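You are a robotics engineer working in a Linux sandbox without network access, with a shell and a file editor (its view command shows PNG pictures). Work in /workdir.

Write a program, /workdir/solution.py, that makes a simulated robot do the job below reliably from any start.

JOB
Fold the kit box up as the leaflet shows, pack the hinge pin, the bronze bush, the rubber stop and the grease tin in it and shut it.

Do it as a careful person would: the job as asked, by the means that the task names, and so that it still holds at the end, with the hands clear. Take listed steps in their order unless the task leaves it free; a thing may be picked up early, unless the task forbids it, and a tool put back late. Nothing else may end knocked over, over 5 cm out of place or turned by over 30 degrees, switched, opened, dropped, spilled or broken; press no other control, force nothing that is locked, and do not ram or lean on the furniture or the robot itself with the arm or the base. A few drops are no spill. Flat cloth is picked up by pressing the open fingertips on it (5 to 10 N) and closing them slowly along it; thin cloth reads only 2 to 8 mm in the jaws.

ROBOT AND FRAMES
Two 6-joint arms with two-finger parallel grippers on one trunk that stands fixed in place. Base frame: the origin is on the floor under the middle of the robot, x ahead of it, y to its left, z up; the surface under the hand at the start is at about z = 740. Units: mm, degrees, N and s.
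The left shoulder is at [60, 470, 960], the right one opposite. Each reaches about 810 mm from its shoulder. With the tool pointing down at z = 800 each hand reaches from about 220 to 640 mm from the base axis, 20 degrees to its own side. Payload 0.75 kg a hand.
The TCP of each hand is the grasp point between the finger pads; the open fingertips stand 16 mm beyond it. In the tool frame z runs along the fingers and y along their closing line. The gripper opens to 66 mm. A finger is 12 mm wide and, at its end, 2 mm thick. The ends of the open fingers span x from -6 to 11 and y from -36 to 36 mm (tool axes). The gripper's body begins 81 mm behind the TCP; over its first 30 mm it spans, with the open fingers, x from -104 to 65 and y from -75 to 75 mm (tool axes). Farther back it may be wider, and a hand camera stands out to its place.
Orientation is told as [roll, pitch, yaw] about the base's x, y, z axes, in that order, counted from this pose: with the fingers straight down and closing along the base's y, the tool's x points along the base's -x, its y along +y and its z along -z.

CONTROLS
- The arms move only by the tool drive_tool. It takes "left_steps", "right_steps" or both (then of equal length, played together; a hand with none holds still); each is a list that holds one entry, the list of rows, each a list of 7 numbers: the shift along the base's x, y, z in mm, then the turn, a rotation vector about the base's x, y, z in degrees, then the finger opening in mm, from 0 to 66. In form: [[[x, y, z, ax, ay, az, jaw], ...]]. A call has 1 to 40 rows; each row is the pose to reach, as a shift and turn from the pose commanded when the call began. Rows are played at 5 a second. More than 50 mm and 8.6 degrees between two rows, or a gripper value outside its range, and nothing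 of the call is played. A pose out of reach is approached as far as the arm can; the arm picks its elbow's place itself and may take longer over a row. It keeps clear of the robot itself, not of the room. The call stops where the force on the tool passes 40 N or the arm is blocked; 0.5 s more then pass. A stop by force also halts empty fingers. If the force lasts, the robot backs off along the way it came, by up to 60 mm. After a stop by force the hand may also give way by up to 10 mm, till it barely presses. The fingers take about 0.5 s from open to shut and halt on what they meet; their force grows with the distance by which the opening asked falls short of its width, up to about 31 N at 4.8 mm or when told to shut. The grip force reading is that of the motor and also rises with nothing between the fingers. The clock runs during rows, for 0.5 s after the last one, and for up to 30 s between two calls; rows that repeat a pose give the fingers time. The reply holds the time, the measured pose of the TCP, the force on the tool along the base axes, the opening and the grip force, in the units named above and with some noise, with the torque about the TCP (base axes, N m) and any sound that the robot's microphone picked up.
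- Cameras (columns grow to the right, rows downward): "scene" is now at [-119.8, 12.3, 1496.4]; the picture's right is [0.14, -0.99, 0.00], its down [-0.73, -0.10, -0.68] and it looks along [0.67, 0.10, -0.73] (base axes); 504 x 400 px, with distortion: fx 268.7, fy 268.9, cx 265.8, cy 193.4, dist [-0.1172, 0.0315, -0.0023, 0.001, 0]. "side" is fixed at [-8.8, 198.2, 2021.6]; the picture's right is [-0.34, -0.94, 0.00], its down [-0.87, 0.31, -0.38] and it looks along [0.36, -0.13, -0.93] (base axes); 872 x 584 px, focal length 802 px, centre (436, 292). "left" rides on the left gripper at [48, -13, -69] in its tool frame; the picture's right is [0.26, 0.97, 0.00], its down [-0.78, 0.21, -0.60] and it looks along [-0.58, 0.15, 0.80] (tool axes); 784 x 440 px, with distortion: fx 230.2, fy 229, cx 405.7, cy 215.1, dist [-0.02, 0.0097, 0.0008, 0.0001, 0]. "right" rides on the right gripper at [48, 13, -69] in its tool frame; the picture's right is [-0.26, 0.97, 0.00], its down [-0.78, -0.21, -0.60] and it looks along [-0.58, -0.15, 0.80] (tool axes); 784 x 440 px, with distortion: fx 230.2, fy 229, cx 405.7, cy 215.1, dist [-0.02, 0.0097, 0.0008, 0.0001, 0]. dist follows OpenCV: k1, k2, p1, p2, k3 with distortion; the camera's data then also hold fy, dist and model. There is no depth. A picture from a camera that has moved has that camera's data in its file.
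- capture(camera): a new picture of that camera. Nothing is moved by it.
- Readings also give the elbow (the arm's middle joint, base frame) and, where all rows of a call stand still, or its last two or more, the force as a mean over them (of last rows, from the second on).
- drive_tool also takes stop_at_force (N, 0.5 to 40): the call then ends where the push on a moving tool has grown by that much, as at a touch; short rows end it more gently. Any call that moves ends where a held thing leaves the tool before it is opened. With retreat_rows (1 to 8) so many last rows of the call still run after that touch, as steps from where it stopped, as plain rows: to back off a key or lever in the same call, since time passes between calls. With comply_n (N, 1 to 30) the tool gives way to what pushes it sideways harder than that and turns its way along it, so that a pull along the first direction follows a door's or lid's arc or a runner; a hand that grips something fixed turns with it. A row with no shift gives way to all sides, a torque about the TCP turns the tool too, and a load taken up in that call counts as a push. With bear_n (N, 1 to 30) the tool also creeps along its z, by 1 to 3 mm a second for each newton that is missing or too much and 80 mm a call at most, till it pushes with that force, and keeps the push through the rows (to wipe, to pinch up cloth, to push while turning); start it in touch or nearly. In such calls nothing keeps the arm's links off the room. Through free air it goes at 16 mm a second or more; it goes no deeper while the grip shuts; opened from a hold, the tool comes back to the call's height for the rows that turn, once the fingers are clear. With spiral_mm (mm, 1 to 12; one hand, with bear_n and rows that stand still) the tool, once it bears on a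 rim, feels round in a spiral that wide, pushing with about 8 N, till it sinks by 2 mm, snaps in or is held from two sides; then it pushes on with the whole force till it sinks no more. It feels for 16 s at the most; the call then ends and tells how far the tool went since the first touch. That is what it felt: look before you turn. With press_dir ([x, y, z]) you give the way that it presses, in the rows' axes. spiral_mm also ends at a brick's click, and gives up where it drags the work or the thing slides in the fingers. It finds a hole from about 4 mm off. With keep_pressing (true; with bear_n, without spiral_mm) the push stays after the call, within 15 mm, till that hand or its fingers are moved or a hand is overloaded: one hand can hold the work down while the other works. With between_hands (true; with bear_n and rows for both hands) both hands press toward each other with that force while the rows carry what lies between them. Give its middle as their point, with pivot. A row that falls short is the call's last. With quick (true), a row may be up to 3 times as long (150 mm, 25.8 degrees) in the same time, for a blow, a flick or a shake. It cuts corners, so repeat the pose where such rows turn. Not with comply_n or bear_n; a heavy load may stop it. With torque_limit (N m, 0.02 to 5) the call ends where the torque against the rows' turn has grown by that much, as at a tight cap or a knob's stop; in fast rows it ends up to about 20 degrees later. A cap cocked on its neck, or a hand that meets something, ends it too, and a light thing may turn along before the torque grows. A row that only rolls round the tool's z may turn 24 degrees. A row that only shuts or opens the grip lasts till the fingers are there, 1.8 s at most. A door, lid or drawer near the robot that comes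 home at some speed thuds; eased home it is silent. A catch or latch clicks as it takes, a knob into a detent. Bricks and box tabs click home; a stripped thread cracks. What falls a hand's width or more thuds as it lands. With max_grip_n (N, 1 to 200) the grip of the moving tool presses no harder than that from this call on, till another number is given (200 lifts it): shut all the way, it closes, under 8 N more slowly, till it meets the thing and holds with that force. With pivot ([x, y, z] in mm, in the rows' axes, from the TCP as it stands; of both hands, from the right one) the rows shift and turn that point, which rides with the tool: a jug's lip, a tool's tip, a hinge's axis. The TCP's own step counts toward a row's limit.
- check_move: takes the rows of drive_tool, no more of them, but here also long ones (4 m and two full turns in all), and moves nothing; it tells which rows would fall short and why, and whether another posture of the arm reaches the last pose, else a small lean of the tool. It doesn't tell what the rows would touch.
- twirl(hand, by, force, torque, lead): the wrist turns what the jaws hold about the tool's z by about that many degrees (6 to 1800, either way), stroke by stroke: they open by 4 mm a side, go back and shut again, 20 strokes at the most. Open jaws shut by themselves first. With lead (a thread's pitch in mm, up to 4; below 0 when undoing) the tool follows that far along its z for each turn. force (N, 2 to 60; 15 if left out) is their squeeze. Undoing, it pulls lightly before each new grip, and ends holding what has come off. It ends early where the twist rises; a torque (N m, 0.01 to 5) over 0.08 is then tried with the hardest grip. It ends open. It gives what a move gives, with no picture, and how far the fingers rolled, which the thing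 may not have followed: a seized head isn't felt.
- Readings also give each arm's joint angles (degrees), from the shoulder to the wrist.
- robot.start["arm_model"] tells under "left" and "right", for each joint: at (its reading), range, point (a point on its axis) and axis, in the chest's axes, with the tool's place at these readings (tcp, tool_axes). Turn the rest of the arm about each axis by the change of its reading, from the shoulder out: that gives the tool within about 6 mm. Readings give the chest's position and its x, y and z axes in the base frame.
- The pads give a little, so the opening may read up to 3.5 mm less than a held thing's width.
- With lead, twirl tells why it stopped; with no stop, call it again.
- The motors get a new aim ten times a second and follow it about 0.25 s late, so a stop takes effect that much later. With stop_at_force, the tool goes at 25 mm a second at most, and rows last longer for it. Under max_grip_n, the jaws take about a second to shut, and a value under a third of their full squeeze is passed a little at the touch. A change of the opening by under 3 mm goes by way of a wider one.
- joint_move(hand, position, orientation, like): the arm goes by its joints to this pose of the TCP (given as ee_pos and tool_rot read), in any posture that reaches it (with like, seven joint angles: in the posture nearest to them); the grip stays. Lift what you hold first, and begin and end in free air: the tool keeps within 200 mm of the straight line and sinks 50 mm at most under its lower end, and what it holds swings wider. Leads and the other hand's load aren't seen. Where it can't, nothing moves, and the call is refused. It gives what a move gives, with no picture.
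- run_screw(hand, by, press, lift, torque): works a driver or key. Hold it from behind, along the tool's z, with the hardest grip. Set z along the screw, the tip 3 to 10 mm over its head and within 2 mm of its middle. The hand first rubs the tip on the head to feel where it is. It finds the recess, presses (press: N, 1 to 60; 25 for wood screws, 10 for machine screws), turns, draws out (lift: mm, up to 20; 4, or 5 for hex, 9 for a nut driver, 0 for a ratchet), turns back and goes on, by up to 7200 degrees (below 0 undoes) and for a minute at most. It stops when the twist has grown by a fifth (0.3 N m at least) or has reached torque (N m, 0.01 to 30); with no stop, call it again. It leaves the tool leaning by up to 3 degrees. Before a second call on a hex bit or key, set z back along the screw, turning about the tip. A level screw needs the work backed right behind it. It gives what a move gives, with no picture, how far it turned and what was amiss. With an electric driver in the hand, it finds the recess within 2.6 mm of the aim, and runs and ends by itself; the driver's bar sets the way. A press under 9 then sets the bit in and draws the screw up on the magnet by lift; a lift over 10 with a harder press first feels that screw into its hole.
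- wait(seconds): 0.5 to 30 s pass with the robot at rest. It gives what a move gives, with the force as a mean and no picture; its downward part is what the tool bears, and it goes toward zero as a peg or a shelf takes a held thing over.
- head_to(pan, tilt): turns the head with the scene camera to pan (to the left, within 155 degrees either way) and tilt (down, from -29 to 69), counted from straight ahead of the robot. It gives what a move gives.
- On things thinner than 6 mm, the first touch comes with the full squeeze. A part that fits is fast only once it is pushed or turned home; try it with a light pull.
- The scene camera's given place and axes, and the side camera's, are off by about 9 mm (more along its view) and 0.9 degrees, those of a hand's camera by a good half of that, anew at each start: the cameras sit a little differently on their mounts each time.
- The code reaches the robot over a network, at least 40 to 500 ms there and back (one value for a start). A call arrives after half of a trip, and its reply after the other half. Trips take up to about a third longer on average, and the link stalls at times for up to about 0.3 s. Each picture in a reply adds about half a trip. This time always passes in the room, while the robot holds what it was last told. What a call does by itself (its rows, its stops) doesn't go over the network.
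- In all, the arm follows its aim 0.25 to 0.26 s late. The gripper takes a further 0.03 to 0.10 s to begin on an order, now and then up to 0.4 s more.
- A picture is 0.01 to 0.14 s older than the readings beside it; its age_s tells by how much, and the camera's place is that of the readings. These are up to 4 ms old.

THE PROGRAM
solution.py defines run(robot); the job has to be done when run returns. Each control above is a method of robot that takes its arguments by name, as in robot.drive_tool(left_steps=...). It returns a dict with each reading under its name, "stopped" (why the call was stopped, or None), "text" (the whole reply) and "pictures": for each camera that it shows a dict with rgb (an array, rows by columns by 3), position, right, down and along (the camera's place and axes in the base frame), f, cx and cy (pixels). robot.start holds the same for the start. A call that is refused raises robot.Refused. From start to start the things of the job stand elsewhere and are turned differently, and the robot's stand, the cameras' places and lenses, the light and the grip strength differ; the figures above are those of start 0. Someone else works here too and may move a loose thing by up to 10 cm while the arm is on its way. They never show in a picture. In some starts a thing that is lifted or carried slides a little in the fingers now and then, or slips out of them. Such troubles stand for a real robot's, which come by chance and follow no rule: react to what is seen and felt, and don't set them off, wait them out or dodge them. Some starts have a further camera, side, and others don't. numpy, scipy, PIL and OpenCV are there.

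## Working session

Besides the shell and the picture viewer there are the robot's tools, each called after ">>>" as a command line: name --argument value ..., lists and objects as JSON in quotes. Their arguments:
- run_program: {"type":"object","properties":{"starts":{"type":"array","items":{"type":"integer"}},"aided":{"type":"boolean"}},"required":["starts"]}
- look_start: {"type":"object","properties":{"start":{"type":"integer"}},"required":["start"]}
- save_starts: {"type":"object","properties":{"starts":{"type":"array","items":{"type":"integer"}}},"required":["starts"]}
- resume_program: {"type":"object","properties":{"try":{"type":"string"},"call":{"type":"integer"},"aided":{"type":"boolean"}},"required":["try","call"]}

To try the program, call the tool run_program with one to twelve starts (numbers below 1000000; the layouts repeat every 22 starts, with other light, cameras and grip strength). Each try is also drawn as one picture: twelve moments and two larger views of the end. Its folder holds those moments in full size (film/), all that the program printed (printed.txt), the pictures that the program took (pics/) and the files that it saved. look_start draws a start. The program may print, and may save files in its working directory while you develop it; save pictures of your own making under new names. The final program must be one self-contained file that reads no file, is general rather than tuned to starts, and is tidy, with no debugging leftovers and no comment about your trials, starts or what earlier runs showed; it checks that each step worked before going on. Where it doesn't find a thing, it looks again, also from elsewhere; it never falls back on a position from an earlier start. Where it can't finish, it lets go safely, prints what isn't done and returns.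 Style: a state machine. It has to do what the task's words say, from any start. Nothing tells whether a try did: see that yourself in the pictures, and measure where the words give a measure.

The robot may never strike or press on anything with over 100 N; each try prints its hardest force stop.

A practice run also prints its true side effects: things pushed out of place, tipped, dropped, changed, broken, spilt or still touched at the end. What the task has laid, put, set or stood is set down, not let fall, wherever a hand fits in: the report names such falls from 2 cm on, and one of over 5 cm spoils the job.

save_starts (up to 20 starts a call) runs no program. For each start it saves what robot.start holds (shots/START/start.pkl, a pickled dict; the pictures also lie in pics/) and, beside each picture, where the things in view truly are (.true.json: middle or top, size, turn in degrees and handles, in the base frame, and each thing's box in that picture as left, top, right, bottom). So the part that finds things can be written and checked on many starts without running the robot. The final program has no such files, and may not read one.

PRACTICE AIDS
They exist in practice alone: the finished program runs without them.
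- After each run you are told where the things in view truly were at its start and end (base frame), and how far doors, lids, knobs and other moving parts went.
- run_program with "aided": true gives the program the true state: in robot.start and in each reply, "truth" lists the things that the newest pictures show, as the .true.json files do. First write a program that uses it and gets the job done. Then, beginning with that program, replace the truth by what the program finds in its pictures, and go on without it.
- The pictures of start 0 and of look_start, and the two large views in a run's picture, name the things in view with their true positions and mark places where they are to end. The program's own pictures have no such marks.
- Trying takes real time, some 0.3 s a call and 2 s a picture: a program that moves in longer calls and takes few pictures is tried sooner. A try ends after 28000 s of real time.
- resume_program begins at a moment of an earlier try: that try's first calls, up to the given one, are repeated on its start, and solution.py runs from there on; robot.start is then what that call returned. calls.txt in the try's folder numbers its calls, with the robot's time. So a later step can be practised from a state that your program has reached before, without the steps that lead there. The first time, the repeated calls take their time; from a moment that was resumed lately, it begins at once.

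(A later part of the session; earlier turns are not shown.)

```bash
cd /workdir && sed -n 1,360p src/40_job.py
```

```text
# ---------------------------------------------------------------- the job

def leaning(arm, heading, tilt, spin=0.0):
    """Tool axes leaning `tilt` from upright toward `heading` (0: to the other arm, 90: away from the robot)."""
    s = arm.side
    return turn(UP * s * (heading - 90)) @ turn([0, -tilt, 0]) @ DOWNWARD @ turn(UP * s * spin)


def watching(arm):
    return Pose(vec(390, 225 * arm.side, 940), leaning(arm, 12, 56, 180), 66)


def aside(arm):
    return Pose(vec(310, 490 * arm.side, 980), leaning(arm, 70, 0), 66)


FRONT_RAISED = {"front": 42, "rim": 4, "inner": 29}
RIM_CREASED = {"front": 22, "rim": 52, "inner": 20}
HELD_BY_TABS = {"rim": 81, "inner": 98, "near front ear": 90, "far front ear": 90}
FRONT_LOCKED = {"front": 89.5, "near side": 90, "far side": 90, **HELD_BY_TABS}
FRONT_SPRUNG = {"front": 46, "rim": 56, "inner": 35}
BACK_RAISED = [{"back": back, "lid": 0.1, "flap": 5} for back in (40, 43, 46)]
LID_SHUT = {**dict.fromkeys(CREASES, 90), **FRONT_LOCKED, "back": 87.6, "lid": 94, "flap": 87}
LID_AJAR = {"back": 84, "lid": 80, "flap": 90}
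LID_SPRUNG = {"back": 52, "lid": 35, "flap": 55}

Carry = namedtuple("Carry", "arm pick put width")
Load = namedtuple("Load", "part arm origin")


class Job:
    def __init__(self, robot):
        self.robot, self.body, self.parts = robot, Body(robot), kit_parts()
        self.card = self.leaflet = self.scene_error = self.lid_arm = self.front_arm = None
        self.card_seen = self.seen_shut = False

    @property
    def locked(self):
        return bool(self.card.fixed) and self.card["front"] > 70

    @property
    def loose_parts(self):
        return [part for part in self.parts if not part.packed]

    @property
    def missing_parts(self):
        return [part for part in self.parts if part.middle is None]

    def in_box(self, point):
        return self.locked and (np.abs(self.card.local(point)[:2]) < (88, 72)).all()

    # ------------------------------------------------------------ looking

    def picture(self, camera):
        return self.robot.capture(camera=camera)["pictures"][camera]

    def view(self, arm=None):
        """A new view of that arm's camera, or else of the scene camera."""
        view = hand_view(arm, self.picture(arm.name)) if arm else View(self.picture("scene"))
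        if not arm:
            view.nudge(self.scene_error)
            view.doubt, view.nudged = vec(0.7, 0.7, 0.7, 0.01, 0.01, 0.01), np.zeros(6)
        return view.without([PLINTH, *arm_pieces(self.body.left), *arm_pieces(self.body.right)], 3)

    def tour(self, arm):
        """Pictures of the flat card from widely different postures of an arm."""
        pictures = []
        for ahead, across, height, *lean in ((-60, 170, 150, 35, 0, 0), (50, 170, 120, -10, 20, 0), (0, 200, 80, 0, 30, 0),
                                             (-30, 60, 110, 10, 30, -80), (-120, 100, 110, 60, 15, 0), (10, 90, 130, 40, 20, 70)):
            pose = Pose(self.card.at(0, 64, 0) + vec(ahead, across * arm.side, height), leaning(arm, *lean), 66)
            for _ in range(15):
                if arm.room(pose) < 5:
                    pose = pose.shifted(15 * unit((arm.shoulder - pose.tip) * LEVEL))
            self.swing({arm: pose})
            arm.learn_lag(0.25)
            pictures.append(self.picture(arm.name))
        self.swing({arm: watching(arm)})
        pictures.append(self.picture(arm.name))
        self.swing({arm: aside(arm)})
        return pictures

    def survey(self):
        """Finds the flat card and uses it to measure the errors of the arms and cameras."""
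        arms = self.body.arms
        for arm in arms:
            self.body.go(arm, aside(arm))
        self.robot.head_to(pan=0, tilt=52 if self.card is None else 58)
        shapes = [Card(420, 0, yaw, hand) for hand in (1, -1) for yaw in range(-88, 90, 4)]
        scene = View(self.picture("scene"))
        self.card, self.leaflet = find_card(scene, shapes), find_leaflet(scene)
        pictures = {arm: self.tour(arm) for arm in arms}
        scene = View(self.picture("scene"))
        if np.abs(find_card(scene, shapes).surface() - self.card.surface()).mean() > 6:
            raise Trouble("the card has moved")
        counts = [calibrate(arms, pictures, self.card) for _ in range(2)][-1]
        note(counts, self.card.state[:3], [(a.errors, a.mount_error, a.lag) for a in arms], SPY.tell())  # DEV
        for arm in arms:
            arm.goal = arm.pose.with_jaw(66)
        if min(counts) < 4 or fit_flat(scene, self.card, vec(14, 9, 14, 1, 1, 1), (5, 3, 2, 2)) is None:
            raise Trouble("the card was not seen well enough")
        self.scene_error, self.leaflet = scene.nudged, find_leaflet(scene)
        self.lid_arm, self.front_arm = arms[::self.card.hand]
        frame_error(self)  # DEV

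    def look(self, arms, expected=()):
        """Finds the card's place and folds from the scene camera and these arms' cameras; gives the views.

        `expected` lists the likely changes of the folds."""
        views, card = [self.view()] + [self.view(arm) for arm in arms], self.card
        guesses = [card.folded(angles) for angles in (*expected, {})]
        sightings = [track(views, guess) for guess in guesses]
        if not any(sighting.sure for sighting in sightings):
            for guess in guesses:
                shapes = [guess.moved(guess.state[:3] + UP * by) for by in range(-44, 45, 4)]
                sightings.append(track(views, find_card(views[0], shapes)))
        best = max(sightings, key=lambda sighting: sighting.evidence)
        for part in self.parts:
            if part.packed:
                part.middle = best.card.at(*card.local(part.middle))
        card.state, self.card_seen = best.card.state, best.evidence > 0
        SPY.compare(self, sightings)  # DEV
        return views

    def spot(self, part, views, least, reach=130, trust=0):
        """Notes where the views show a part, near its last place if that is known; tells whether they do.

        `trust` is added to the score of a find right at the last place."""
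        if part.middle is None:
            regions = [(0, (480, 0), (255, 620), part.mistaken), (0, self.card.state[:2], (75, 60), part.mistaken)]
        else:
            regions = [(0, part.middle, (reach, reach))]
        if trust:
            regions.append((trust, part.middle, (9, 9)))
        best = -np.inf
        for view, (bonus, *region) in product([view.without(self.card.walls(), 1) for view in views], regions):
            score, middle, heading = find_part(view, part, *region)
            score += bonus + 0.15 * self.in_box(middle)
            if score > max(best, least):
                part.middle, part.heading = middle, heading
            best = max(best, score)
        SPY.compare_part(self, part, best)  # DEV
        return best > least

    def search(self):
        """Looks for missing parts, again with the arms out of the way, and then from over the box and the table."""
        views = [self.view()]
        self.swing({arm: aside(arm) for arm in self.body.arms})
        views.append(self.view())
        if all([self.spot(part, views, 0.7) for part in self.missing_parts]):
            return
        for arm in self.body.arms:
            views.append(self.view(arm))
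            for ahead, across in ((320, 330), (410, 60), (520, 330)):
                self.swing({arm: arm.eased(Pose(vec(ahead, across * arm.side, 950), leaning(arm, 20, 15), 66))})
                views.append(self.view(arm))
            self.swing({arm: aside(arm)})
        for part in self.missing_parts:
            if not self.spot(part, views, 0.6):
                part.mistaken.clear()

    # ------------------------------------------------------------ getting about

    def other(self, arm):
        return self.body.left if arm is self.body.right else self.body.right

    def arm_for(self, panel):
        return self.lid_arm if PANELS[panel].crease[1] > 0 else self.front_arm

    def own_side(self, arm):
        """The way to the arm's end of the card, in card coordinates."""
        return V if arm is self.lid_arm else -V

    def part_points(self, but=None):
        return np.vstack([UP] + [part.points() for part in self.parts if part.middle is not None and part is not but])

    def swing(self, goals):
        held = self.body.load and self.body.load.part
        obstacles = np.vstack([self.card.surface(), self.part_points(but=held), self.leaflet])
        obstacles = obstacles[obstacles[:, 2] > TABLE + 15]
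        self.body.play({arm: swung(arm, pose, obstacles, held.length / 2 if held else 0) for arm, pose in goals.items()})

    def watch(self, expected):
        """Takes both hands clear and looks at the card from both its ends."""
        if self.scene_error is None:
            return
        self.swing({arm: watching(arm) for arm in self.body.arms})
        for arm in self.body.arms:
            self.body.go(arm, arm.goal)
        views = self.look(self.body.arms, expected)
        for part in self.loose_parts:
            if part.middle is not None:
                self.spot(part, views, 0.7)
        self.seen_shut = self.card["back"] > 70 and self.looks_shut(views)
        if not self.card_seen:
            raise Trouble("the box was not recognised")

    def standoff(self, arm, pose):
        back = self.card.axes @ self.own_side(arm) * 50
        return arm.eased(pose.pushing().shifted(back + UP * max(0, TABLE + 100 - pose.tip[2])))

    def come_near(self, goals):
        """Brings hands over the poses where they are to work and looks at the card from there."""
        self.swing({arm: self.standoff(arm, pose) for arm, pose in goals.items()})
        self.look_closely(goals)

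    def look_closely(self, arms):
        for arm in arms:
            arm.learn_lag(0.3)
        place = self.card.state[:3]
        self.look(arms)
        if np.abs((self.card.state[:3] - place) * vec(1, 1, 3)).max() > 15:
            raise Trouble("the box has moved")

    def descend(self, arm, pose, gap=0):
        """Comes down on a pose from above and stops `gap` over it."""
        pose = pose.pushing().shifted(UP * gap)
        self.body.move(arm, [arm.eased(pose.shifted(UP * max(0, TABLE + 75 - pose.tip[2]))), pose])
        self.body.settle(arm)

    def withdraw(self, *arms):
        tracks = {}
        for arm in arms:
            free = arm.pose.with_jaw(arm.goal.jaw)
            above = arm.eased(free.shifted(UP * max(20, TABLE + 75 - free.tip[2])))
            tracks[arm] = straight(arm.goal, [free, above, self.standoff(arm, above)], 20)
        self.body.play(tracks)

    def let_go(self):
        """Puts back what is carried, eases the grips and draws the hands back along their fingers."""
        body, load = self.body, self.body.load
        if load and load.arm.opening > LEAST_HOLD:
            self.swing({load.arm: load.origin.shifted(12 * UP)})
            self.set_down(load.origin)
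        elif load:
            body.load = load.part.middle = None
        for arm in body.arms:
            pose = arm.pose.with_jaw(min(66, arm.opening + 12))
            body.move(arm, [pose, pose, pose, arm.eased(pose.backed(80).shifted(10 * UP))], step=12, max_grip_n=200)

    def stance(self, arm, panel, along, camera, path, least=0):
        """The stance with the least lean from which the arm reaches all of `path(stance)`."""
        for room, lean in product((6, 0), range(least, 43, 2)):
            stance = Stance(self.card, panel, along, camera, lean)
            if min(arm.room(pose) for pose in path(stance)) > room:
                return stance
        raise Trouble(f"the {panel} is out of reach")

    # ------------------------------------------------------------ holding and shifting the card

    def holding(self, arm, u, v, tilt=35):
        side = self.own_side(arm)[1]
        return arm.eased(pressing(self.card, u, v, 90 * side, tilt, 90 * side))

    def holding_inside(self, arm):
        """A steep pose that presses on the box's floor, or else on the broadest part that lies there."""
        part = max(self.parts, key=lambda part: (part.packed, part.width))
        if part.packed:
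            return self.holding(arm, *self.card.local(part.middle)[:2], 22).shifted(2 * PART_MIDDLE * UP)
        return self.holding(arm, 0, 10, 22)

    def steadying(self, arm, u, v, path, angles=()):
        """A pose that presses on the card near (u, v), clear of its raised panels and of the other hand's path."""
        side, card = self.own_side(arm)[1], self.card.folded(angles)
        worker = cKDTree(np.vstack([points for pose in path for points in hand_points(pose)]))
        best = (-np.inf, None)
        for du, dv, heading, tilt in product((-20, 0, 20), (-25, 0, 25), (70, 90, 110), (20, 28, 35, 42)):
            pose = pressing(card, u + du, v + dv, heading * side, tilt, 90 * side)
            points = np.vstack(hand_points(pose))
            raised = gaps_to_card(points[points[:, 2] > TABLE + 20], card).values()
            clear = min(worker.query(points, distance_upper_bound=40)[0].min() - 10, *raised, 3 * arm.room(pose), 14)
            score = clear - np.hypot(du, dv) / 10 - abs(heading - 90) / 30 - tilt / 30
            best = max(best, (score, pose), key=lambda entry: entry[0])
        return best[1]

    def hold(self, arm, pose, force=18, against=(0, 0, 0)):
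        self.descend(arm, pose, 6)
        self.body.move(arm, [pose.pushing(-3 * UP), pose.pushing(-force * UP + against)], step=4, rest=0)

    @property
    def workplace(self):
        return vec(412, -54 * self.card.hand, -1.5 * self.card.hand)

    def in_place(self):
        return np.abs((self.card.state[:3] - self.workplace) * vec(1.2, 1, 4)).max() < 24

    def drag(self):
        """Slides the card to the workplace with a fingertip of each hand; the one with the longer way presses harder."""
        arms, card, goal = self.body.arms, self.card, self.card.moved(self.workplace)

        def touch(arm, v):
            return arm.eased(Pose(card.at(0, v, 4), leaning(arm, 0, 25, -90), 0))

        spots = {arm: max(choices, key=lambda v: min(12, arm.room(touch(arm, v)), gap_to_plinth(touch(arm, v))))
                 for arm, choices in ((self.lid_arm, (245, 205, 165)), (self.front_arm, (-10, -55, -100)))}
        self.come_near({arm: touch(arm, spots[arm]) for arm in arms})
        ways = {arm: np.linalg.norm(goal.at(0, v, 0) - card.at(0, v, 0)) for arm, v in spots.items()}
        forces = {arm: 4 + 6 * way / max(ways.values()) for arm, way in ways.items()}
        for arm in arms:
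            self.hold(arm, touch(arm, spots[arm]), forces[arm])
        tracks = {arm: [arm.goal] for arm in arms}
        for card.state[:3] in np.linspace(card.state[:3], self.workplace, int(max(ways.values()) / 7) + 3)[1:]:
            for arm, track in tracks.items():
                pose = touch(arm, spots[arm])
                track.append(pose.pushing(forces[arm] * (0.3 * unit(pose.tip - track[-1].tip) - UP)))
        self.body.play(tracks)
        for _ in range(3):
            self.body.play({arm: [arm.goal.pushing(arm.goal.push + 0.7 * arm.force_for(arm.miss() * LEVEL) * LEVEL)] for arm in arms})
        self.withdraw(*arms)

    def slide(self, place):
        """Slides the box by its front wall."""
        arm, stance = self.front_arm, Stance(self.card, "front", 0, -U, 15)
        self.come_near({arm: stance.pose(-3.5, 30, 0, 30)})
        self.descend(arm, arm.eased(stance.pose(-3.5, 30, 0, 30)))
        self.body.move(arm, [arm.goal.with_jaw(0)], rest=4, max_grip_n=12)
        self.card.state[:3] = place
        self.body.move(arm, [arm.eased(stance.pose(-3.5, 30, 0, 0))], step=10)
        self.body.move(arm, [arm.goal.with_jaw(30)], rest=2, max_grip_n=200)
        self.withdraw(arm)

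    def bring_to_place(self):
        if self.locked:
            self.slide(self.workplace)
        else:
            self.drag()

    # ------------------------------------------------------------ folding

    def loosen(self, panel, along, camera):
        """Pinches a flat panel's edge against a finger that presses beyond its crease, and rolls the hand to lift it."""
        arm, body, start, level = self.arm_for(panel), self.body, PANELS[panel].depth - 62, 3.0
        stance = self.stance(arm, panel, along, camera, lambda s: [s.pose(start, -15, roll, 66, -1) for roll in (level, -36)])

        def pinch(inner, roll, span):
            return stance.pose(inner, 3.5, roll, span, -1, push=(0, np.interp(roll, (-36, -15), (-16, -21))))

        self.come_near({arm: pinch(start, level, 66)})
        self.hold(arm, pinch(start, level, 66), 21)
        t = self.brief(arm, stance)  # DEV
        body.play({arm: [arm.goal.with_jaw(53)] * 4}, max_grip_n=11)
        t += self.brief(arm, stance)  # DEV
        inner, span = stance.place(arm.pose, -1)[0], arm.opening
        rolls = np.r_[level - 1, 1, 0, -2:-37:-2.6]
        body.play({arm: [pinch(inner, roll, span - roll ** 2 / 260).with_jaw(38 if roll < 1 else 53) for roll in rolls]})
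        note("  .", stance.lean, t, arm.opening)  # DEV
        body.move(arm, [arm.pose.with_jaw(arm.opening + 6)], max_grip_n=200)
        self.withdraw(arm)

    def fold_side(self, side, spot):
        """Folds a loosened side far enough over, and for long enough, that it springs back to upright."""
        arm, helper, last = self.front_arm, self.lid_arm, 154

        def poses(stance):
            return [stance.pose(stance.panel.depth + 6, 4, 0, 66, 1)] + side_path(stance, np.r_[24:last - 5:14.5, last, last, last])

        stance = self.stance(arm, side, -15, -V, poses, 20)
        self.come_near({helper: self.holding(helper, *spot), arm: poses(stance)[0]})
        path = poses(stance)
```

```bash
cd /workdir && sed -n 361,700p src/40_job.py
```

```text
        hold = self.steadying(helper, *spot, path, {side: last})
        self.hold(helper, hold, against=1.5 * unit((path[6].tip - hold.tip) * LEVEL))
        SPY.stance = stance  # DEV
        self.descend(arm, path[0])
        self.body.follow(arm, path[1:], most=20)
        self.body.wait(12)
        self.say(f"over {stance.lean}", arm, stance)  # DEV
        self.body.move(arm, side_path(stance, np.linspace(last, last / 2, 6)), step=10)
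        self.body.move(arm, [stance.pose(-15, 36, 0, 30, -1), stance.pose(8, 36, 0, 20, -1)], step=8)
        self.withdraw(arm)
        self.withdraw(helper)

    def fold_ear(self, ear, spot, last, dwell):
        arm, poses = self.arm_for(ear), partial(ear_path, first=self.card[ear], last=last)
        helper, camera = self.other(arm), self.own_side(arm)
        stance = self.stance(arm, PANELS[ear].parent, 73 * camera[1], camera, poses, 22)
        self.come_near({arm: poses(stance)[0], helper: self.holding(helper, *spot)})
        path = poses(stance)
        self.hold(helper, self.steadying(helper, *spot, path))
        self.descend(arm, path[0])
        SPY.stance = stance  # DEV
        self.body.follow(arm, path[1:])
        self.body.wait(dwell)
        self.say(f"ear {stance.lean}", arm, stance)  # DEV
        self.body.move(arm, path[:-7:-1], step=10, rest=0)
        self.withdraw(arm)
        self.withdraw(helper)

    def hold_for_front(self):
        """One hand holds the floor down while the other pushes both sides quite upright."""
        arm, helper, stance = self.front_arm, self.lid_arm, Stance(self.card, "front", 0, -U, 0)
        self.come_near({arm: raise_path(stance)[0], helper: self.holding(helper, 0, 50)})
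        self.hold(helper, self.holding(helper, 0, 50), against=self.card.axes @ V * -2)
        SPY.stance = None  # DEV
        for side in (1, -1):
            self.swing({arm: stance.pose(-25, 75, 35, 0, along=128 * side)})
            self.descend(arm, stance.pose(-25, 32, 35, 0, along=128 * side))
            self.body.follow(arm, [stance.pose(-25, 32, 35, 0, along=way * side) for way in (108, 101, 101)])
            self.body.move(arm, [stance.pose(-25, height, 35, 0, along=120 * side) for height in (32, 75)])
        SPY.stance = stance  # DEV
        return stance

    def raise_front(self, stance):
        arm, path = self.front_arm, raise_path(stance)
        self.swing({arm: path[0].shifted(75 * UP)})
        self.descend(arm, path[0])
        self.say("stood", arm, stance)  # DEV
        self.body.follow(arm, path)
        self.body.move(arm, [stance.pose(20, 85, 35, 0), stance.pose(75, 75, 35, 0), stance.pose(80, 110, 35, 66)])
        self.look([arm], [FRONT_RAISED])
        self.say("raised", arm, stance)  # DEV

    def crease_rim(self, stance):
        arm, path = self.front_arm, brake_path(stance)
        self.body.move(arm, [stance.pose(55, 105, 35, 66), stance.pose(48, 60, 35, 66), path[0].with_jaw(66)])
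        self.body.settle(arm)
        self.body.move(arm, path[:1], rest=4)
        self.say("  . shut", arm, stance)  # DEV
        self.body.follow(arm, path[1:], only=UP)
        self.body.wait(5)
        self.say("dwelt", arm, stance)  # DEV
        self.body.move(arm, [path[3].pushing(), path[3].pushing().with_jaw(66)], rest=2)
        self.body.move(arm, [stance.pose(45, 100, 10, 66), stance.pose(80, 110, 35, 66)])
        self.look([arm], [RIM_CREASED])
        self.say("free", arm, stance)  # DEV

    def roll_front(self, stance):
        arm, body, path = self.front_arm, self.body, roll_path(stance)
        out = np.interp(self.card["front"], (30, 45), (70, 46))
        body.move(arm, [stance.pose(out + 8, 90, 10, 66, 1), stance.pose(out, 10, 10, 66, 1), stance.pose(out - 15, 6, 35, 66, 1)])
        body.settle(arm)
        body.heard = ""
        body.follow(arm, path[:4])
        body.follow(arm, path[4:], only=UP)
        self.say("rolled", arm, stance)  # DEV
        path = lock_path(stance)
        for pose in path + path[2:] * 2:
            if body.heard.count("click") < 2:
                body.follow(arm, [pose])
                body.wait(1)
        if "click" in body.heard:
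            self.card.state, self.card.fixed = self.card.folded(FRONT_LOCKED).state, tuple(HELD_BY_TABS)
        self.say("locked", arm, stance)  # DEV
        body.move(arm, [stance.pose(0, 20, 10, 66), stance.pose(15, 75, 20, 66)], rest=2)

    def lock_front(self):
        self.card.fixed = ()
        stance, card = self.hold_for_front(), self.card
        for _ in range(3):
            if card["rim"] + card["inner"] < 55:
                (self.crease_rim if card["front"] > 25 else self.raise_front)(stance)
        if card["rim"] + card["inner"] < 55:
            raise Trouble("the rim is not creased")
        self.roll_front(stance)
        self.withdraw(self.front_arm)
        self.withdraw(self.lid_arm)

    def grip_flap(self):
        """One hand holds the box down and the other takes the lid by its flap."""
        arm, helper = self.lid_arm, self.front_arm
        stance = Stance(self.card, "back", 0, -U, 22)
        approach = partial(flap_approach, stance, *(self.card[crease] for crease in ("back", "lid", "flap")))
        self.come_near({arm: approach()[0], helper: self.holding_inside(helper)})
        self.hold(helper, self.holding_inside(helper), 14)
        self.descend(arm, approach()[0])
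        self.body.move(arm, approach()[1:], step=6, rest=3)
        self.say(f"gripped {stance.lean}", arm, stance)  # DEV
        return stance

    def leave_lid(self, way):
        """The open fingers draw back along themselves by `way`, and the other hand lets go of the box."""
        arm = self.lid_arm
        self.body.move(arm, [arm.eased(arm.goal.backed(way))])
        self.swing({arm: watching(arm)})
        self.withdraw(self.front_arm)

    def raise_back(self):
        arm, stance = self.lid_arm, self.grip_flap()
        self.body.move(arm, [arm.eased(pose) for pose in hoist_path(stance, self.card["back"])], step=12)
        self.body.wait(10)
        self.say("top", arm, stance)  # DEV
        self.body.move(arm, [arm.eased(pose) for pose in lowering_path(stance)], step=12, rest=2)
        self.leave_lid(40)

    def fold_wing(self, wing, path, dwell):
        """One hand holds the box down and the other goes along `path` at a wing of the raised lid."""
        arm, helper = self.lid_arm, self.front_arm
        first, _, _ = path(self.card, wing)
        self.swing({arm: arm.eased(first.backed(95)), helper: self.standoff(helper, self.holding_inside(helper))})
        self.look_closely([arm, helper])
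        first, there, back = path(self.card, wing)
        self.hold(helper, self.holding_inside(helper))
        self.body.move(arm, [arm.eased(first.backed(85)), first], step=12)
        self.body.settle(arm)
        note("open", vet(arm, there), arm.miss(), f"est {self.card[wing]:.0f} {self.card['back']:.0f} {self.card['lid']:.0f}", SPY.tell(self.card.hand, True))  # DEV
        self.body.move(arm, there[:1], rest=5)
        note(f"shut j{arm.opening:.0f}", arm.miss(), SPY.tell(self.card.hand, True))  # DEV
        self.body.move(arm, there, step=6)
        self.body.wait(dwell)
        note(f"wing j{arm.opening:.0f}", arm.miss(), SPY.tell(self.card.hand, True))  # DEV
        self.body.move(arm, back, step=6, rest=2)
        self.leave_lid(85)

    def fold_flap(self):
        arm, stance = self.lid_arm, self.grip_flap()
        self.body.move(arm, [arm.eased(pose) for pose in flap_path(stance)], step=6)
        self.say("flap", arm, stance)  # DEV
        self.body.move(arm, [flap_grip(stance, 45, 0, 55), flap_grip(stance, 45, 0, 55, jaw=50)], rest=2)
        self.leave_lid(40)

    # ------------------------------------------------------------ carrying parts

    def clearance(self, arm, pose, things):
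        """The room, in mm, that a hand coming down on a pose leaves to the card, other things and the arm's limits."""
        room = min(arm.room(pose), arm.room(pose.shifted(30 * UP)))
        if room < 5:
            return room - 50
        fingers, palm = hand_points(pose)
        palm = np.vstack([palm + UP * height for height in (0, 30, 60, 90)])
        return min(*gaps_to_card(fingers[fingers[:, 2] > TABLE + 18], self.card).values(), things.query(fingers)[0].min() - 2,
                   min(gaps_to_card(palm, self.card).values()) - 12, things.query(palm, distance_upper_bound=30)[0].min() - 12,
                   gap_to_plinth(pose) - 15, palm[:, 2].min() - TABLE - 15, 2 * room - 4, 12) + min(room, 40) / 40

    def plan_carry(self, part, target, headings):
        """The arm, its hand's (heading, lean, roll) at the part and at the target, and the width in the jaws; or None."""
        things = cKDTree(np.vstack([self.part_points(but=part), self.leaflet]))
        leans, rolls = (0, 10, -10, 20, -20, 30, -30, 38, -38, 46), (0, 13, -13, 26, -26) if part.width < 20 else (0,)
        arms = sorted(self.body.arms, key=lambda arm: np.linalg.norm(arm.shoulder - part.middle))
        best, plan = -8, None
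        for arm, lean, roll in product(arms, leans, rolls):
            cost = abs(lean) / 8 + abs(roll) / 3
            if 12 - cost > best:
                pick = max((self.clearance(arm, grasping(part.middle, heading, lean, roll, self.gape(part, width)), things)
                            - (width - part.width) / 3, heading, width) for heading, width in part.holds())
                put = max((self.clearance(arm, grasping(target, heading, lean, roll, pick[2] + 10), things), heading)
                          for heading in headings)
                if min(pick[0], put[0]) - cost > best:
                    best, plan = min(pick[0], put[0]) - cost, Carry(arm, (pick[1], lean, roll), (put[1], lean, roll), pick[2])
        return plan

    def gape(self, part, width):
        return min(66, width + (14 if self.in_box(part.middle) else 28))

    def pick_up(self, part, plan):
        """Looks at a part from close by and takes it. `plan` gives the way to carry it from where it lies."""
        body, carry = self.body, plan()
        if not carry:
            part.lose()
            raise Trouble(f"the {part.name} is out of reach")
        arm, seen = carry.arm, part.middle
        self.swing({arm: arm.eased(grasping(part.middle + 70 * UP, *carry.pick, 66))})
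        if not self.spot(part, [self.view(arm)], 0.6, trust=0.2):
            part.lose()
        carry = part.middle is not None and np.linalg.norm(part.middle - seen) < 20 and plan()
        if not carry or carry.arm is not arm:
            raise Trouble(f"the {part.name} is not where it was")
        wide, grip = (grasping(part.middle, *carry.pick, jaw) for jaw in (self.gape(part, carry.width), carry.width))
        self.swing({arm: arm.eased(wide.shifted(55 * UP))})
        body.move(arm, [wide], step=10)
        body.settle(arm)
        body.move(arm, [wide.pushing(-2 * UP), grip.pushing(-3 * UP).with_jaw(0)], rest=3)
        note("grasp", arm.name, vec(*carry.pick), vec(*carry.put), carry.width, arm.opening)  # DEV
        note("  . tips", arm.pose.tip[2] - TABLE, arm.force)  # DEV
        if arm.opening < LEAST_HOLD:
            part.lose()
            raise Trouble(f"the fingers missed the {part.name}")
        body.load = Load(part, arm, grip.with_jaw(0))
        body.move(arm, [arm.eased(body.load.origin.shifted(20 * UP))], step=8, rest=0)
        return carry

    def set_down(self, pose):
        """Lowers what is carried till it stands, opens the fingers a little and lifts them away."""
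        body, (part, arm, _) = self.body, self.body.load
        body.settle(arm)
        body.move(arm, [pose.pushing(-2 * UP)], step=4)
        if arm.opening < LEAST_HOLD:
            raise Trouble(f"the {part.name} has left the fingers")
        body.load = None
        body.move(arm, [pose.with_jaw(min(66, arm.opening + 12))], rest=2)
        body.move(arm, [arm.eased(arm.goal.shifted(UP * height)) for height in (30, 75)], step=12, rest=0)
        body.move(arm, [arm.goal.with_jaw(66)], rest=2)

    def carry(self, part, target, headings):
        """Picks a part up, sets it down with its middle at `target` and looks whether it lies there."""
        arm, pick, put, width = self.pick_up(part, partial(self.plan_carry, part, target, headings))
        down = grasping(target, *put, width).with_jaw(0)
        self.swing({arm: down.shifted(12 * UP)})
        self.set_down(down)
        part.middle, part.heading = target, part.heading + put[0] - pick[0]
        if not self.spot(part, [self.view(arm)], 0.35, reach=25):
            part.middle = None
            raise Trouble(f"the {part.name} is not where it was set down")

    def workplace_gap(self, points):
        """How far points lie from where the card is to be slid and folded."""
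        here = self.card.state[:3]
        taken = [self.card.moved(here + part * (self.workplace - here)).surface() for part in np.linspace(0.15, 1, 6)]
        taken.append(block((-20, 20), (-215, 340), (0, 0)) @ self.card.moved(self.workplace).axes.T + self.workplace)
        return cKDTree(np.vstack(taken)[:, :2]).query(points[:, :2])[0]

    def in_the_way(self):
        return [part for part in self.loose_parts if self.workplace_gap(part.points()).min() < 12]

    def set_aside(self, part):
        spots = block((370, 540), (300, 450), (TABLE + PART_MIDDLE,) * 2, spacing=15) * vec(1, np.sign(part.middle[1]), 1)
        things = np.vstack([self.part_points(but=part), self.leaflet])
        free = np.minimum(self.workplace_gap(spots), cdist(spots, things).min(1)) - part.length / 2
        spot = spots[np.argmax(np.minimum(free, 40) - np.linalg.norm(spots - part.middle, axis=1) / 20)]
        self.carry(part, spot, range(0, 360, 20))

    def make_room(self):
        self.set_aside(self.in_the_way()[0])

    def beside_box(self, part):
        return not self.in_box(part.middle) and cdist(part.points()[:, :2], self.card.surface()[:, :2]).min() < 100

    def fetch_out(self, part):
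        """Slides the box away from a part that lies too close to it, and sets the part down farther out."""
        u, v, _ = self.card.local(part.middle)
        self.slide(self.workplace + self.card.axes @ vec(-45 * np.sign(u), 70 if v < -76 else -90, 0))
        self.watch(())
        self.set_aside(part)

    def pack(self, part):
        target = self.card.at(part.spot[0], part.spot[1] * self.card.hand, 3 + PART_MIDDLE)
        headings = self.card.state[2] + np.arange(0, 360, 180 if part.length > 60 else 20)
        if self.beside_box(part) and not self.plan_carry(part, target, headings):
            self.fetch_out(part)
        else:
            self.carry(part, target, headings)
            part.packed = self.in_box(part.middle)

    # ------------------------------------------------------------ shutting

    def flap_is_inside(self):
        _, v, height = self.card.local(self.card.point("flap", 0, 308.5))
        return v > -76 and height < 47

    def looks_shut(self, views):
        """Whether the views bear out the shut box, and better than one whose lid stands a little open."""
        shut, *ajar = (track(views, self.card.folded({**LID_SHUT, **gap}).stiffened()) for gap in ({}, {"lid": 90}, LID_AJAR))
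        note("shut?", [(round(s.evidence), int(s.sure)) for s in (shut, *ajar)])  # DEV
        return shut.sure and all(shut.evidence > sighting.evidence for sighting in ajar)

    def lower_lid(self, back, front):
        """One hand stops the box from sliding; the other stands the back wall up and folds the lid most of the way."""
        arm, helper = self.lid_arm, self.front_arm
        self.come_near({helper: front.pose(12, 38, 55, 0)})
        self.descend(helper, front.pose(12, 38, 55, 0))
        self.body.move(helper, [front.pose(2, 38, 55, 0)], step=4)
        self.swing({arm: back.pose(200, 170, 70, 66, -1)})
        self.body.go(arm, back.pose(190, 120, 70, 66, -1))
        self.body.move(arm, [back.pose(120, 76, 70, 66, -1)])
        self.body.settle(arm)
        SPY.stance = back  # DEV
        self.body.follow(arm, [lid_push(back, wall, lid, push=(-force, 0)) for wall, lid, force in (
            (47, 5, 0), (58, 8, 1), (70, 12, 1.5), (81, 16, 2), (90, 25, 3), (90, 38, 3), (90, 50, 3), (90, 60, 3), (90, 68, 3))], most=5)
        self.look([helper], [{"back": 90, "lid": 65}])
        self.say("lowered", arm, back)  # DEV

    def tuck_flap(self, back, front):
        arm, helper = self.lid_arm, self.front_arm
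        SPY.stance = front  # DEV
        self.body.move(helper, [front.pose(32, 58, 55, 0), front.pose(32, 105, 55, 0), flap_push(front, 68, 25)])
        self.body.settle(helper)
        self.body.follow(helper, [flap_push(front, 68, flap) for flap in (55, 75, 95, 110, 110)], most=9)
        self.say("bent", helper, front)  # DEV
        self.body.play({helper: [flap_push(front, lid, 178 - lid).pushing(helper.goal.push) for lid in (70, 72, 74, 76, 78, 78)],
                        arm: [lid_push(back, 90, lid).pushing(arm.goal.push) for lid in (70, 72, 74, 76, 78, 81)]})
        self.say("tucked", helper, front)  # DEV
        self.body.move(helper, [front.pose(10, 62, 55, 0), front.pose(10, 100, 45, 0), front.pose(-25, 95, 35, 0)], step=8)
        self.body.move(arm, [lid_push(back, 90, 84, push=(-3, -1))], step=4)

    def shut(self):
        arm, helper = self.lid_arm, self.front_arm
        back, front = (Stance(self.card, panel, 0, -U, 0) for panel in ("back", "front"))
        ajar = self.flap_is_inside()
        if ajar:
            self.come_near({helper: front.pose(-25, 70, 35, 0)})
            self.descend(helper, front.pose(-25, 95, 35, 0))
        else:
            self.lower_lid(back, front)
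            self.tuck_flap(back, front)
        self.body.follow(helper, [front.pose(-25, height, 35, 0) for height in (70, 60, 54, 52.5)], only=UP)
        self.body.wait(15)
        self.say("pressed", helper, front)  # DEV
        if not ajar:
            self.body.move(arm, [back.pose(15, 50, 20, 66, 1), back.pose(50, 90, 20, 66, 1)], step=6)
            self.withdraw(arm)
        self.withdraw(helper)
```

```bash
cd /workdir && cat exp/dev.py; cat sub.py; cat nt.sh sm.sh; cat exp/ends.py
```

```text
import pickle, time, traceback
np.set_printoptions(suppress=True, linewidth=220, precision=1)
_NOTES = []
def note(*a):
    _NOTES.append(" ".join(f"{x:.1f}" if isinstance(x, float) else str(x) for x in a))
    if globals().get("OFFLINE"): print(_NOTES[-1])
class Spy:
    def __init__(s, robot):
        s._r = robot; s.start = robot.start; s.Refused = robot.Refused; s.log = []; s.true = {}; s.n = 0; s.calls = []; s.abort = True; s.marks = {}; s.t = 0; s._eat(robot.start)
        global SPY; SPY = s
        if globals().get("RESUME"):
            dummy = dict(position=np.zeros(3), right=vec(1, 0, 0), down=vec(0, 1, 0), along=UP)
            s.start = dict(s.start if "left_ee_pos" in s.start else robot.wait(seconds=0.5), pictures=dict(left=dummy, right=dummy))
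    def _eat(s, r):
        s.fresh = {t["name"]: t for t in r.get("truth") or []}; s.true.update(s.fresh)
    def __getattr__(s, k):
        def f(**kw):
            r = getattr(s._r, k)(**kw); s.n += 1; s._eat(r); s.last = r; s.t = r.get('t', s.t)
            if k != "check_move":
                for l in r["text"].split("\n"):
                    if not l.startswith(("t:", "left_", "right_", "chest", "head", "taken", "stops so far", "left joints allow", "right joints allow")): note("  . " * ("left the tool" in l) + f"!{s.n}:", l.replace("; the commanded pose is now the measured one", "")[:160])
            return r
        return f
    def angles(s, hand=1):
        out = {}
        for n, t in s.fresh.items():
            if "now" in t:
                n = n[8:].replace("left", "near" if hand > 0 else "far").replace("right", "far" if hand > 0 else "near").replace("lid wing", "wing").replace("lid flap", "flap").replace("wall top", "rim").replace(" wall", "")
                out[n] = t["now"]
        return out
    def tell(s, hand=1):
        b = s.fresh.get("kit box", {})
        return f"#{s.n} box {b.get('centre')} {b.get('yaw')} tilt {b.get('tilt')} " + " ".join(f"{k}={v:.0f}" for k, v in sorted(s.angles(hand).items()) if abs(v) > 1.5)
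    def shot(s, j, camera, picture):
        c = j.card
        if not s.log or s.log[-1]["n"] != s.n - 1: s.looks = s.__dict__.get("looks", -1) + 1; s.batch = {}
        s.batch.update(s.fresh)
        s.log.append(dict(camera=camera, data={k: v for k, v in picture.items() if k != "rgb"}, n=s.n, true=dict(s.fresh), angles=s.angles(c.hand if c else 1), state=None if c is None else c.state.copy(), hand=c and c.hand, tag=s.__dict__.get("tag"), look=s.__dict__.get("looks", 0), frame_error=j.__dict__.get("frame_error"), scene_error=j.scene_error,
                          arms={a.name: (a.joints, a.opening, a.errors, a.mount_error, a.mount) for a in j.body.arms}))
    def save(s):
        pickle.dump(s.log, open("log.pkl", "wb")); pickle.dump(s.calls, open("calls.pkl", "wb")); open("notes.txt", "w").write("\n".join(_NOTES) + "\n")
def vet(arm, poses, other=None):
    return f"room {min(arm.room(p) for p in poses):.0f} q {arm.solve(poses[0]).round()} plinth {min(gap_to_plinth(p) for p in poses):.0f} table {min(hand_points(p)[1][:,2].min()-TABLE for p in poses):.0f}" + (f" hand {min(gap_between(p, other) for p in poses):.0f}" if other else "")
def mark(job, name):
    """Saves the job's state so that a later try can resume here."""
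    def plain(o):
        if isinstance(o, Arm): return ("Arm", o.name)
        if isinstance(o, list): return ("list", [plain(v) for v in o])
        if isinstance(o, Part): return ("Part", (o.name, o.middle, o.heading, o.packed))
        if isinstance(o, (Pose, Card)): return (type(o).__name__, dict(o.__dict__))
        if isinstance(o, dict): return ("dict", {k: plain(v) for k, v in o.items()})
        return ("", o)
    state = dict(job={k: plain(v) for k, v in job.__dict__.items() if k not in ("robot", "body")},
                 **{a.name: {k: plain(v) for k, v in a.__dict__.items()} for a in job.body.arms})
    SPY.marks[name] = (SPY.n, pickle.dumps(state)); SPY.tag = name
    pickle.dump(SPY.marks, open("marks.pkl", "wb"))
def restore(job, blob=None):
    blob = blob or globals().get("RESUME")
    if not blob: return None
    import base64
    name, SPY.n, state = pickle.loads(base64.b64decode(blob)); state = pickle.loads(state)
    def rich(o):
        kind, v = o
        if kind == "Arm": return getattr(job.body, v)
        if kind == "Part":
            p = next(p for p in job.parts if p.name == v[0]); p.middle, p.heading, p.packed = (*v[1:], False)[:3]; return p
        if kind == "list": return [rich(x) for x in v]
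        if kind == "dict": return {k: rich(x) for k, x in v.items()}
        if kind:
            x = globals()[kind].__new__(globals()[kind]); x.__dict__.update(v); return x
        return v
    for o, key in ((job, "job"), (job.body.left, "left"), (job.body.right, "right")):
        o.__dict__.update({k: rich(v) for k, v in state[key].items()})
    return name
def _say(j, tag, arm, stance):
    note(f"{tag} {stance.place(arm.pose, -1).round()} j{arm.opening:.0f} m{(arm.miss() @ j.card.axes).round()}", SPY.tell(j.card.hand, True))
Job.say = _say
def _brief(j, arm, st):
    o, i = st.place(arm.pose, 1), st.place(arm.pose, -1)
    return f"|{o[0] - st.panel.depth:+.0f} {i[0]:.0f} dh{o[1] - i[1]:.1f} F{arm.force[2]:.0f} "
Job.brief = _brief
def _trace(s, arm):
    st = s.__dict__.get("stance")
    if st and st.panel.name in s.traced: note(f"  . {st.place(arm.pose, 1).round()} j{arm.opening:.0f} m{(arm.miss() @ st.card.axes).round()} p{(arm.goal.push @ st.card.axes).round()}", s.tell(st.card.hand, True))
Spy.traced = ()
Spy.trace = _trace
def _tell(s, hand=1, changes=False):
    b = s.fresh.get("kit box"); a = s.angles(hand); old = s.__dict__.setdefault("told", {})
    show = {k: v for k, v in a.items() if abs(v - (old.get(k, 0) if changes else 0)) > 1.5}; old.update(show if changes else a)
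    short = lambda k: "".join(w[0] for w in k.split()) if " " in k else k
    return f"#{s.n} " + (f"box {b['centre'][0]:.0f},{b['centre'][1]:.0f},{b['yaw']:.0f} " + (f"TILT {b['tilt']} " if b['tilt'] else "") if b else "") + " ".join(f"{short(k)}={v:.0f}" for k, v in sorted(show.items()))
Spy.tell = _tell
CENTRES = {"floor": (0, 0), "front": (0, -101), "rim": (0, -129), "inner": (0, -156.5), "back": (0, 101), "lid": (0, 197), "flap": (0, 288.5)}
for _n, _s in (("near", -1), ("far", 1)): CENTRES.update({_n + " side": (116.2 * _s, 0), _n + " front ear": (116.3 * _s, -103), _n + " back ear": (116.3 * _s, 101), _n + " wing": (105 * _s, 201)})
def true_card(fresh, guess):
    from scipy.optimize import least_squares
    c = guess.folded(); seen = {}
    for n, t in fresh.items():
        if "now" in t or n == "kit box":
            n = n[8:].replace("left", "near" if c.hand > 0 else "far").replace("right", "far" if c.hand > 0 else "near").replace("lid wing", "wing").replace("lid flap", "flap").replace("wall top", "rim").replace(" wall", "") or "floor"
            if "ear" not in n and "wing" not in n: seen[n] = t["centre"]
            if n != "floor": c[n] = t["now"]
    def res(x):
        c.state[:3] = x; f = c.frames()
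        return np.concatenate([(f[n][0] @ vec(*CENTRES[n], 0) + f[n][1] - p)[:2] for n, p in seen.items()] + [(x - guess.state[:3]) * 1e-3])
    res(least_squares(res, guess.state[:3]).x); return c
def to_own(j, x, y, yaw):
    dx, dy, dyaw = j.frame_error
    return np.r_[(turn(UP * dyaw) @ vec(x, y, 0))[:2] + (dx, dy), yaw + dyaw]
def true_parts(j, parts):
    for p in parts:
        t = SPY.true.get(p.name)
        if t:
            x, y, p.heading = to_own(j, *t["centre"][:2], t["yaw"]); p.middle = vec(x, y, t["centre"][2])
def frame_error(j):
    c = true_card(SPY.true, j.card); dyaw = j.card.state[2] - c.state[2]
    j.frame_error = (*(j.card.state[:2] - (turn(UP * dyaw) @ vec(*c.state[:2], 0))[:2]), dyaw)
def _compare(s, j, sightings):
    s.fresh = s.batch; c = true_card(s.batch, j.card); d = j.card.state[:3] - to_own(j, *c.state[:3])
    bad = " ".join(f"{n}:{j.card[n]:.0f}/{c[n]:.0f}" for n in CREASES if abs(j.card[n] - c[n]) > 6)
    if bad or np.abs(d).max() > 2.5 or not any(x.sure for x in sightings): note("SEE", s.looks, d, [(round(x.evidence), int(x.sure)) for x in sightings], bad)
def _compare_part(s, j, p, score):
    t = s.true.get(p.name)
    if t and (p.middle is None or np.linalg.norm(p.middle[:2] - to_own(j, *t["centre"][:2], 0)[:2]) > 13): note("PART", s.looks, p.name, f"{score:.2f}", p.middle, t["centre"])
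Spy.compare = _compare; Spy.compare_part = _compare_part
def short(goal): return "".join(w[:2] for w in goal.split()[:3])
def own(j):
    old = SPY.__dict__.setdefault("owned", {}); show = {k: j.card[k] for k in CREASES if abs(j.card[k] - old.get(k, 0)) > 2.5}; old.update(show)
    return ",".join(f"{x:.0f}" for x in j.card.state[:3]) + " " + " ".join(f"{''.join(w[0] for w in k.split()) if ' ' in k else k}={v:.0f}" for k, v in show.items())
class Practice(Machine):
    def act(m):
        k = short(m.state.goal); i = sum(x[:-1] == k for x in SPY.marks)
        m.job.left_states = len(m.states); mark(m.job, k + str(min(i, 9))); m.at = SPY.n
        if k == UNTIL or (m.state.tries in (3, 4) and m.state.needs and m.tries[m.state.goal] > MOST): note("STOP at", SPY.tag); return None
        return super().act()
    def look(m):
        r = super().look(); note(f"== {SPY.tag}@{m.at}", own(m.job)); SPY.save(); return r
    def give_up(m): note("GAVE UP", m.state.goal)
def run(robot):
    m = Practice(Spy(robot)); j = m.job; t0 = time.time()
    try:
        if restore(j): m.states = m.states[-j.left_states:]; j.body.wait(0.5); j.leaflet = find_leaflet(j.view())
        m.run(); j.left_states = 1; mark(j, "end0"); j.body.wait(10); j.picture("scene")
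        note("END", "DONE" * (not m.states), f"t={SPY.t:.0f} real={time.time() - t0:.0f}", SPY.tell(j.card.hand))
    except Exception: note(traceback.format_exc(limit=-3)[-400:])
    finally: SPY.save()
def wrap(degrees, period=360): return (degrees + period / 2) % period - period / 2

def _picture(j, camera, take=Job.picture):
    p = take(j, camera); SPY.shot(j, camera, p); return p
Job.picture = _picture
def sub(f,a,b):
    s=open(f).read(); assert a in s,a; open(f,'w').write(s.replace(a,b))
def between(f,a,b,new):
    s=open(f).read(); i=s.index(a); k=s.index(b,i+1) if b else len(s); open(f,'w').write(s[:i]+new+s[k:])
#!/bin/bash
# ./nt.sh [-v] [pattern of run dirs]: notes of the last run
cd /workdir; skip='^  \. '; [ "$1" = -v ] && { skip='^xxxx'; shift; }
n=${1:-$(ls runs | tail -1 | cut -c1-3)}; for d in runs/${n}*; do echo "#### $d"; grep -vE "$skip|^(cal|left \[|right \[|\[[0-9], [0-9]\])" $d/notes.txt | sed -E "s/ +/ /g; s/\[ /[/g; s/\. / /g; s/\.\]/]/g; s/ #[0-9]+ box/ /; s/-0\b/0/g"; done
#!/bin/bash
# short summary of the last run: state marks, troubles, end
./nt.sh "$@" | awk '/^####/{printf "\n%s\n",$0; next} /^== /{m=$2; sub(/@.*/,"",m); if (m ~ /lo[0-9]$/ && m !~ /frwa/) printf "%s(%s) ",m,$NF; else if (m !~ /0$/ || m ~ /^(ro|bo|pa)/) printf "%s ",m; next} /^(TROUBLE|GAVE|STOP|END|Traceback| *File|[A-Za-z]*Error|PART)/{printf "\n%s\n",substr($0,1,150)} /^!/{ if ($0 !~ /click, click/) printf "\n%s\n",substr($0,1,120)}' | grep -v '^$'
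# unaided run: box before shutting and at the end, from the scene camera
import cv2,numpy as np,glob,sys,os,json
T=[]
for d in sorted(glob.glob(f'/workdir/runs/{sys.argv[1]}*')):
    f=sorted(glob.glob(d+'/pics/*_scene.png'),key=lambda f:int(os.path.basename(f).split('_')[0])); col=[]
    for x in (f[-4],f[-1]):
        c=json.load(open(x[:-3]+'json')); p=np.array([415,0,760])-c['position']; z=p@c['along']
        im=cv2.getRectSubPix(cv2.imread(x),(int(c['f']*.42),int(c['f']*.28)),(c['cx']+c['f']*(p@c['right'])/z,c['cy']+c['f']*(p@c['down'])/z))
        col.append(cv2.resize(im,(270,180),interpolation=2))
    im=np.vstack(col); cv2.putText(im,d.split('start')[1],(2,16),0,.6,(0,255,0),2); T.append(im)
T+=[T[0]*0]*(-len(T)%6); cv2.imwrite('/tmp/a.png',np.vstack([np.hstack(T[i:i+6]) for i in range(0,len(T),6)]))
```

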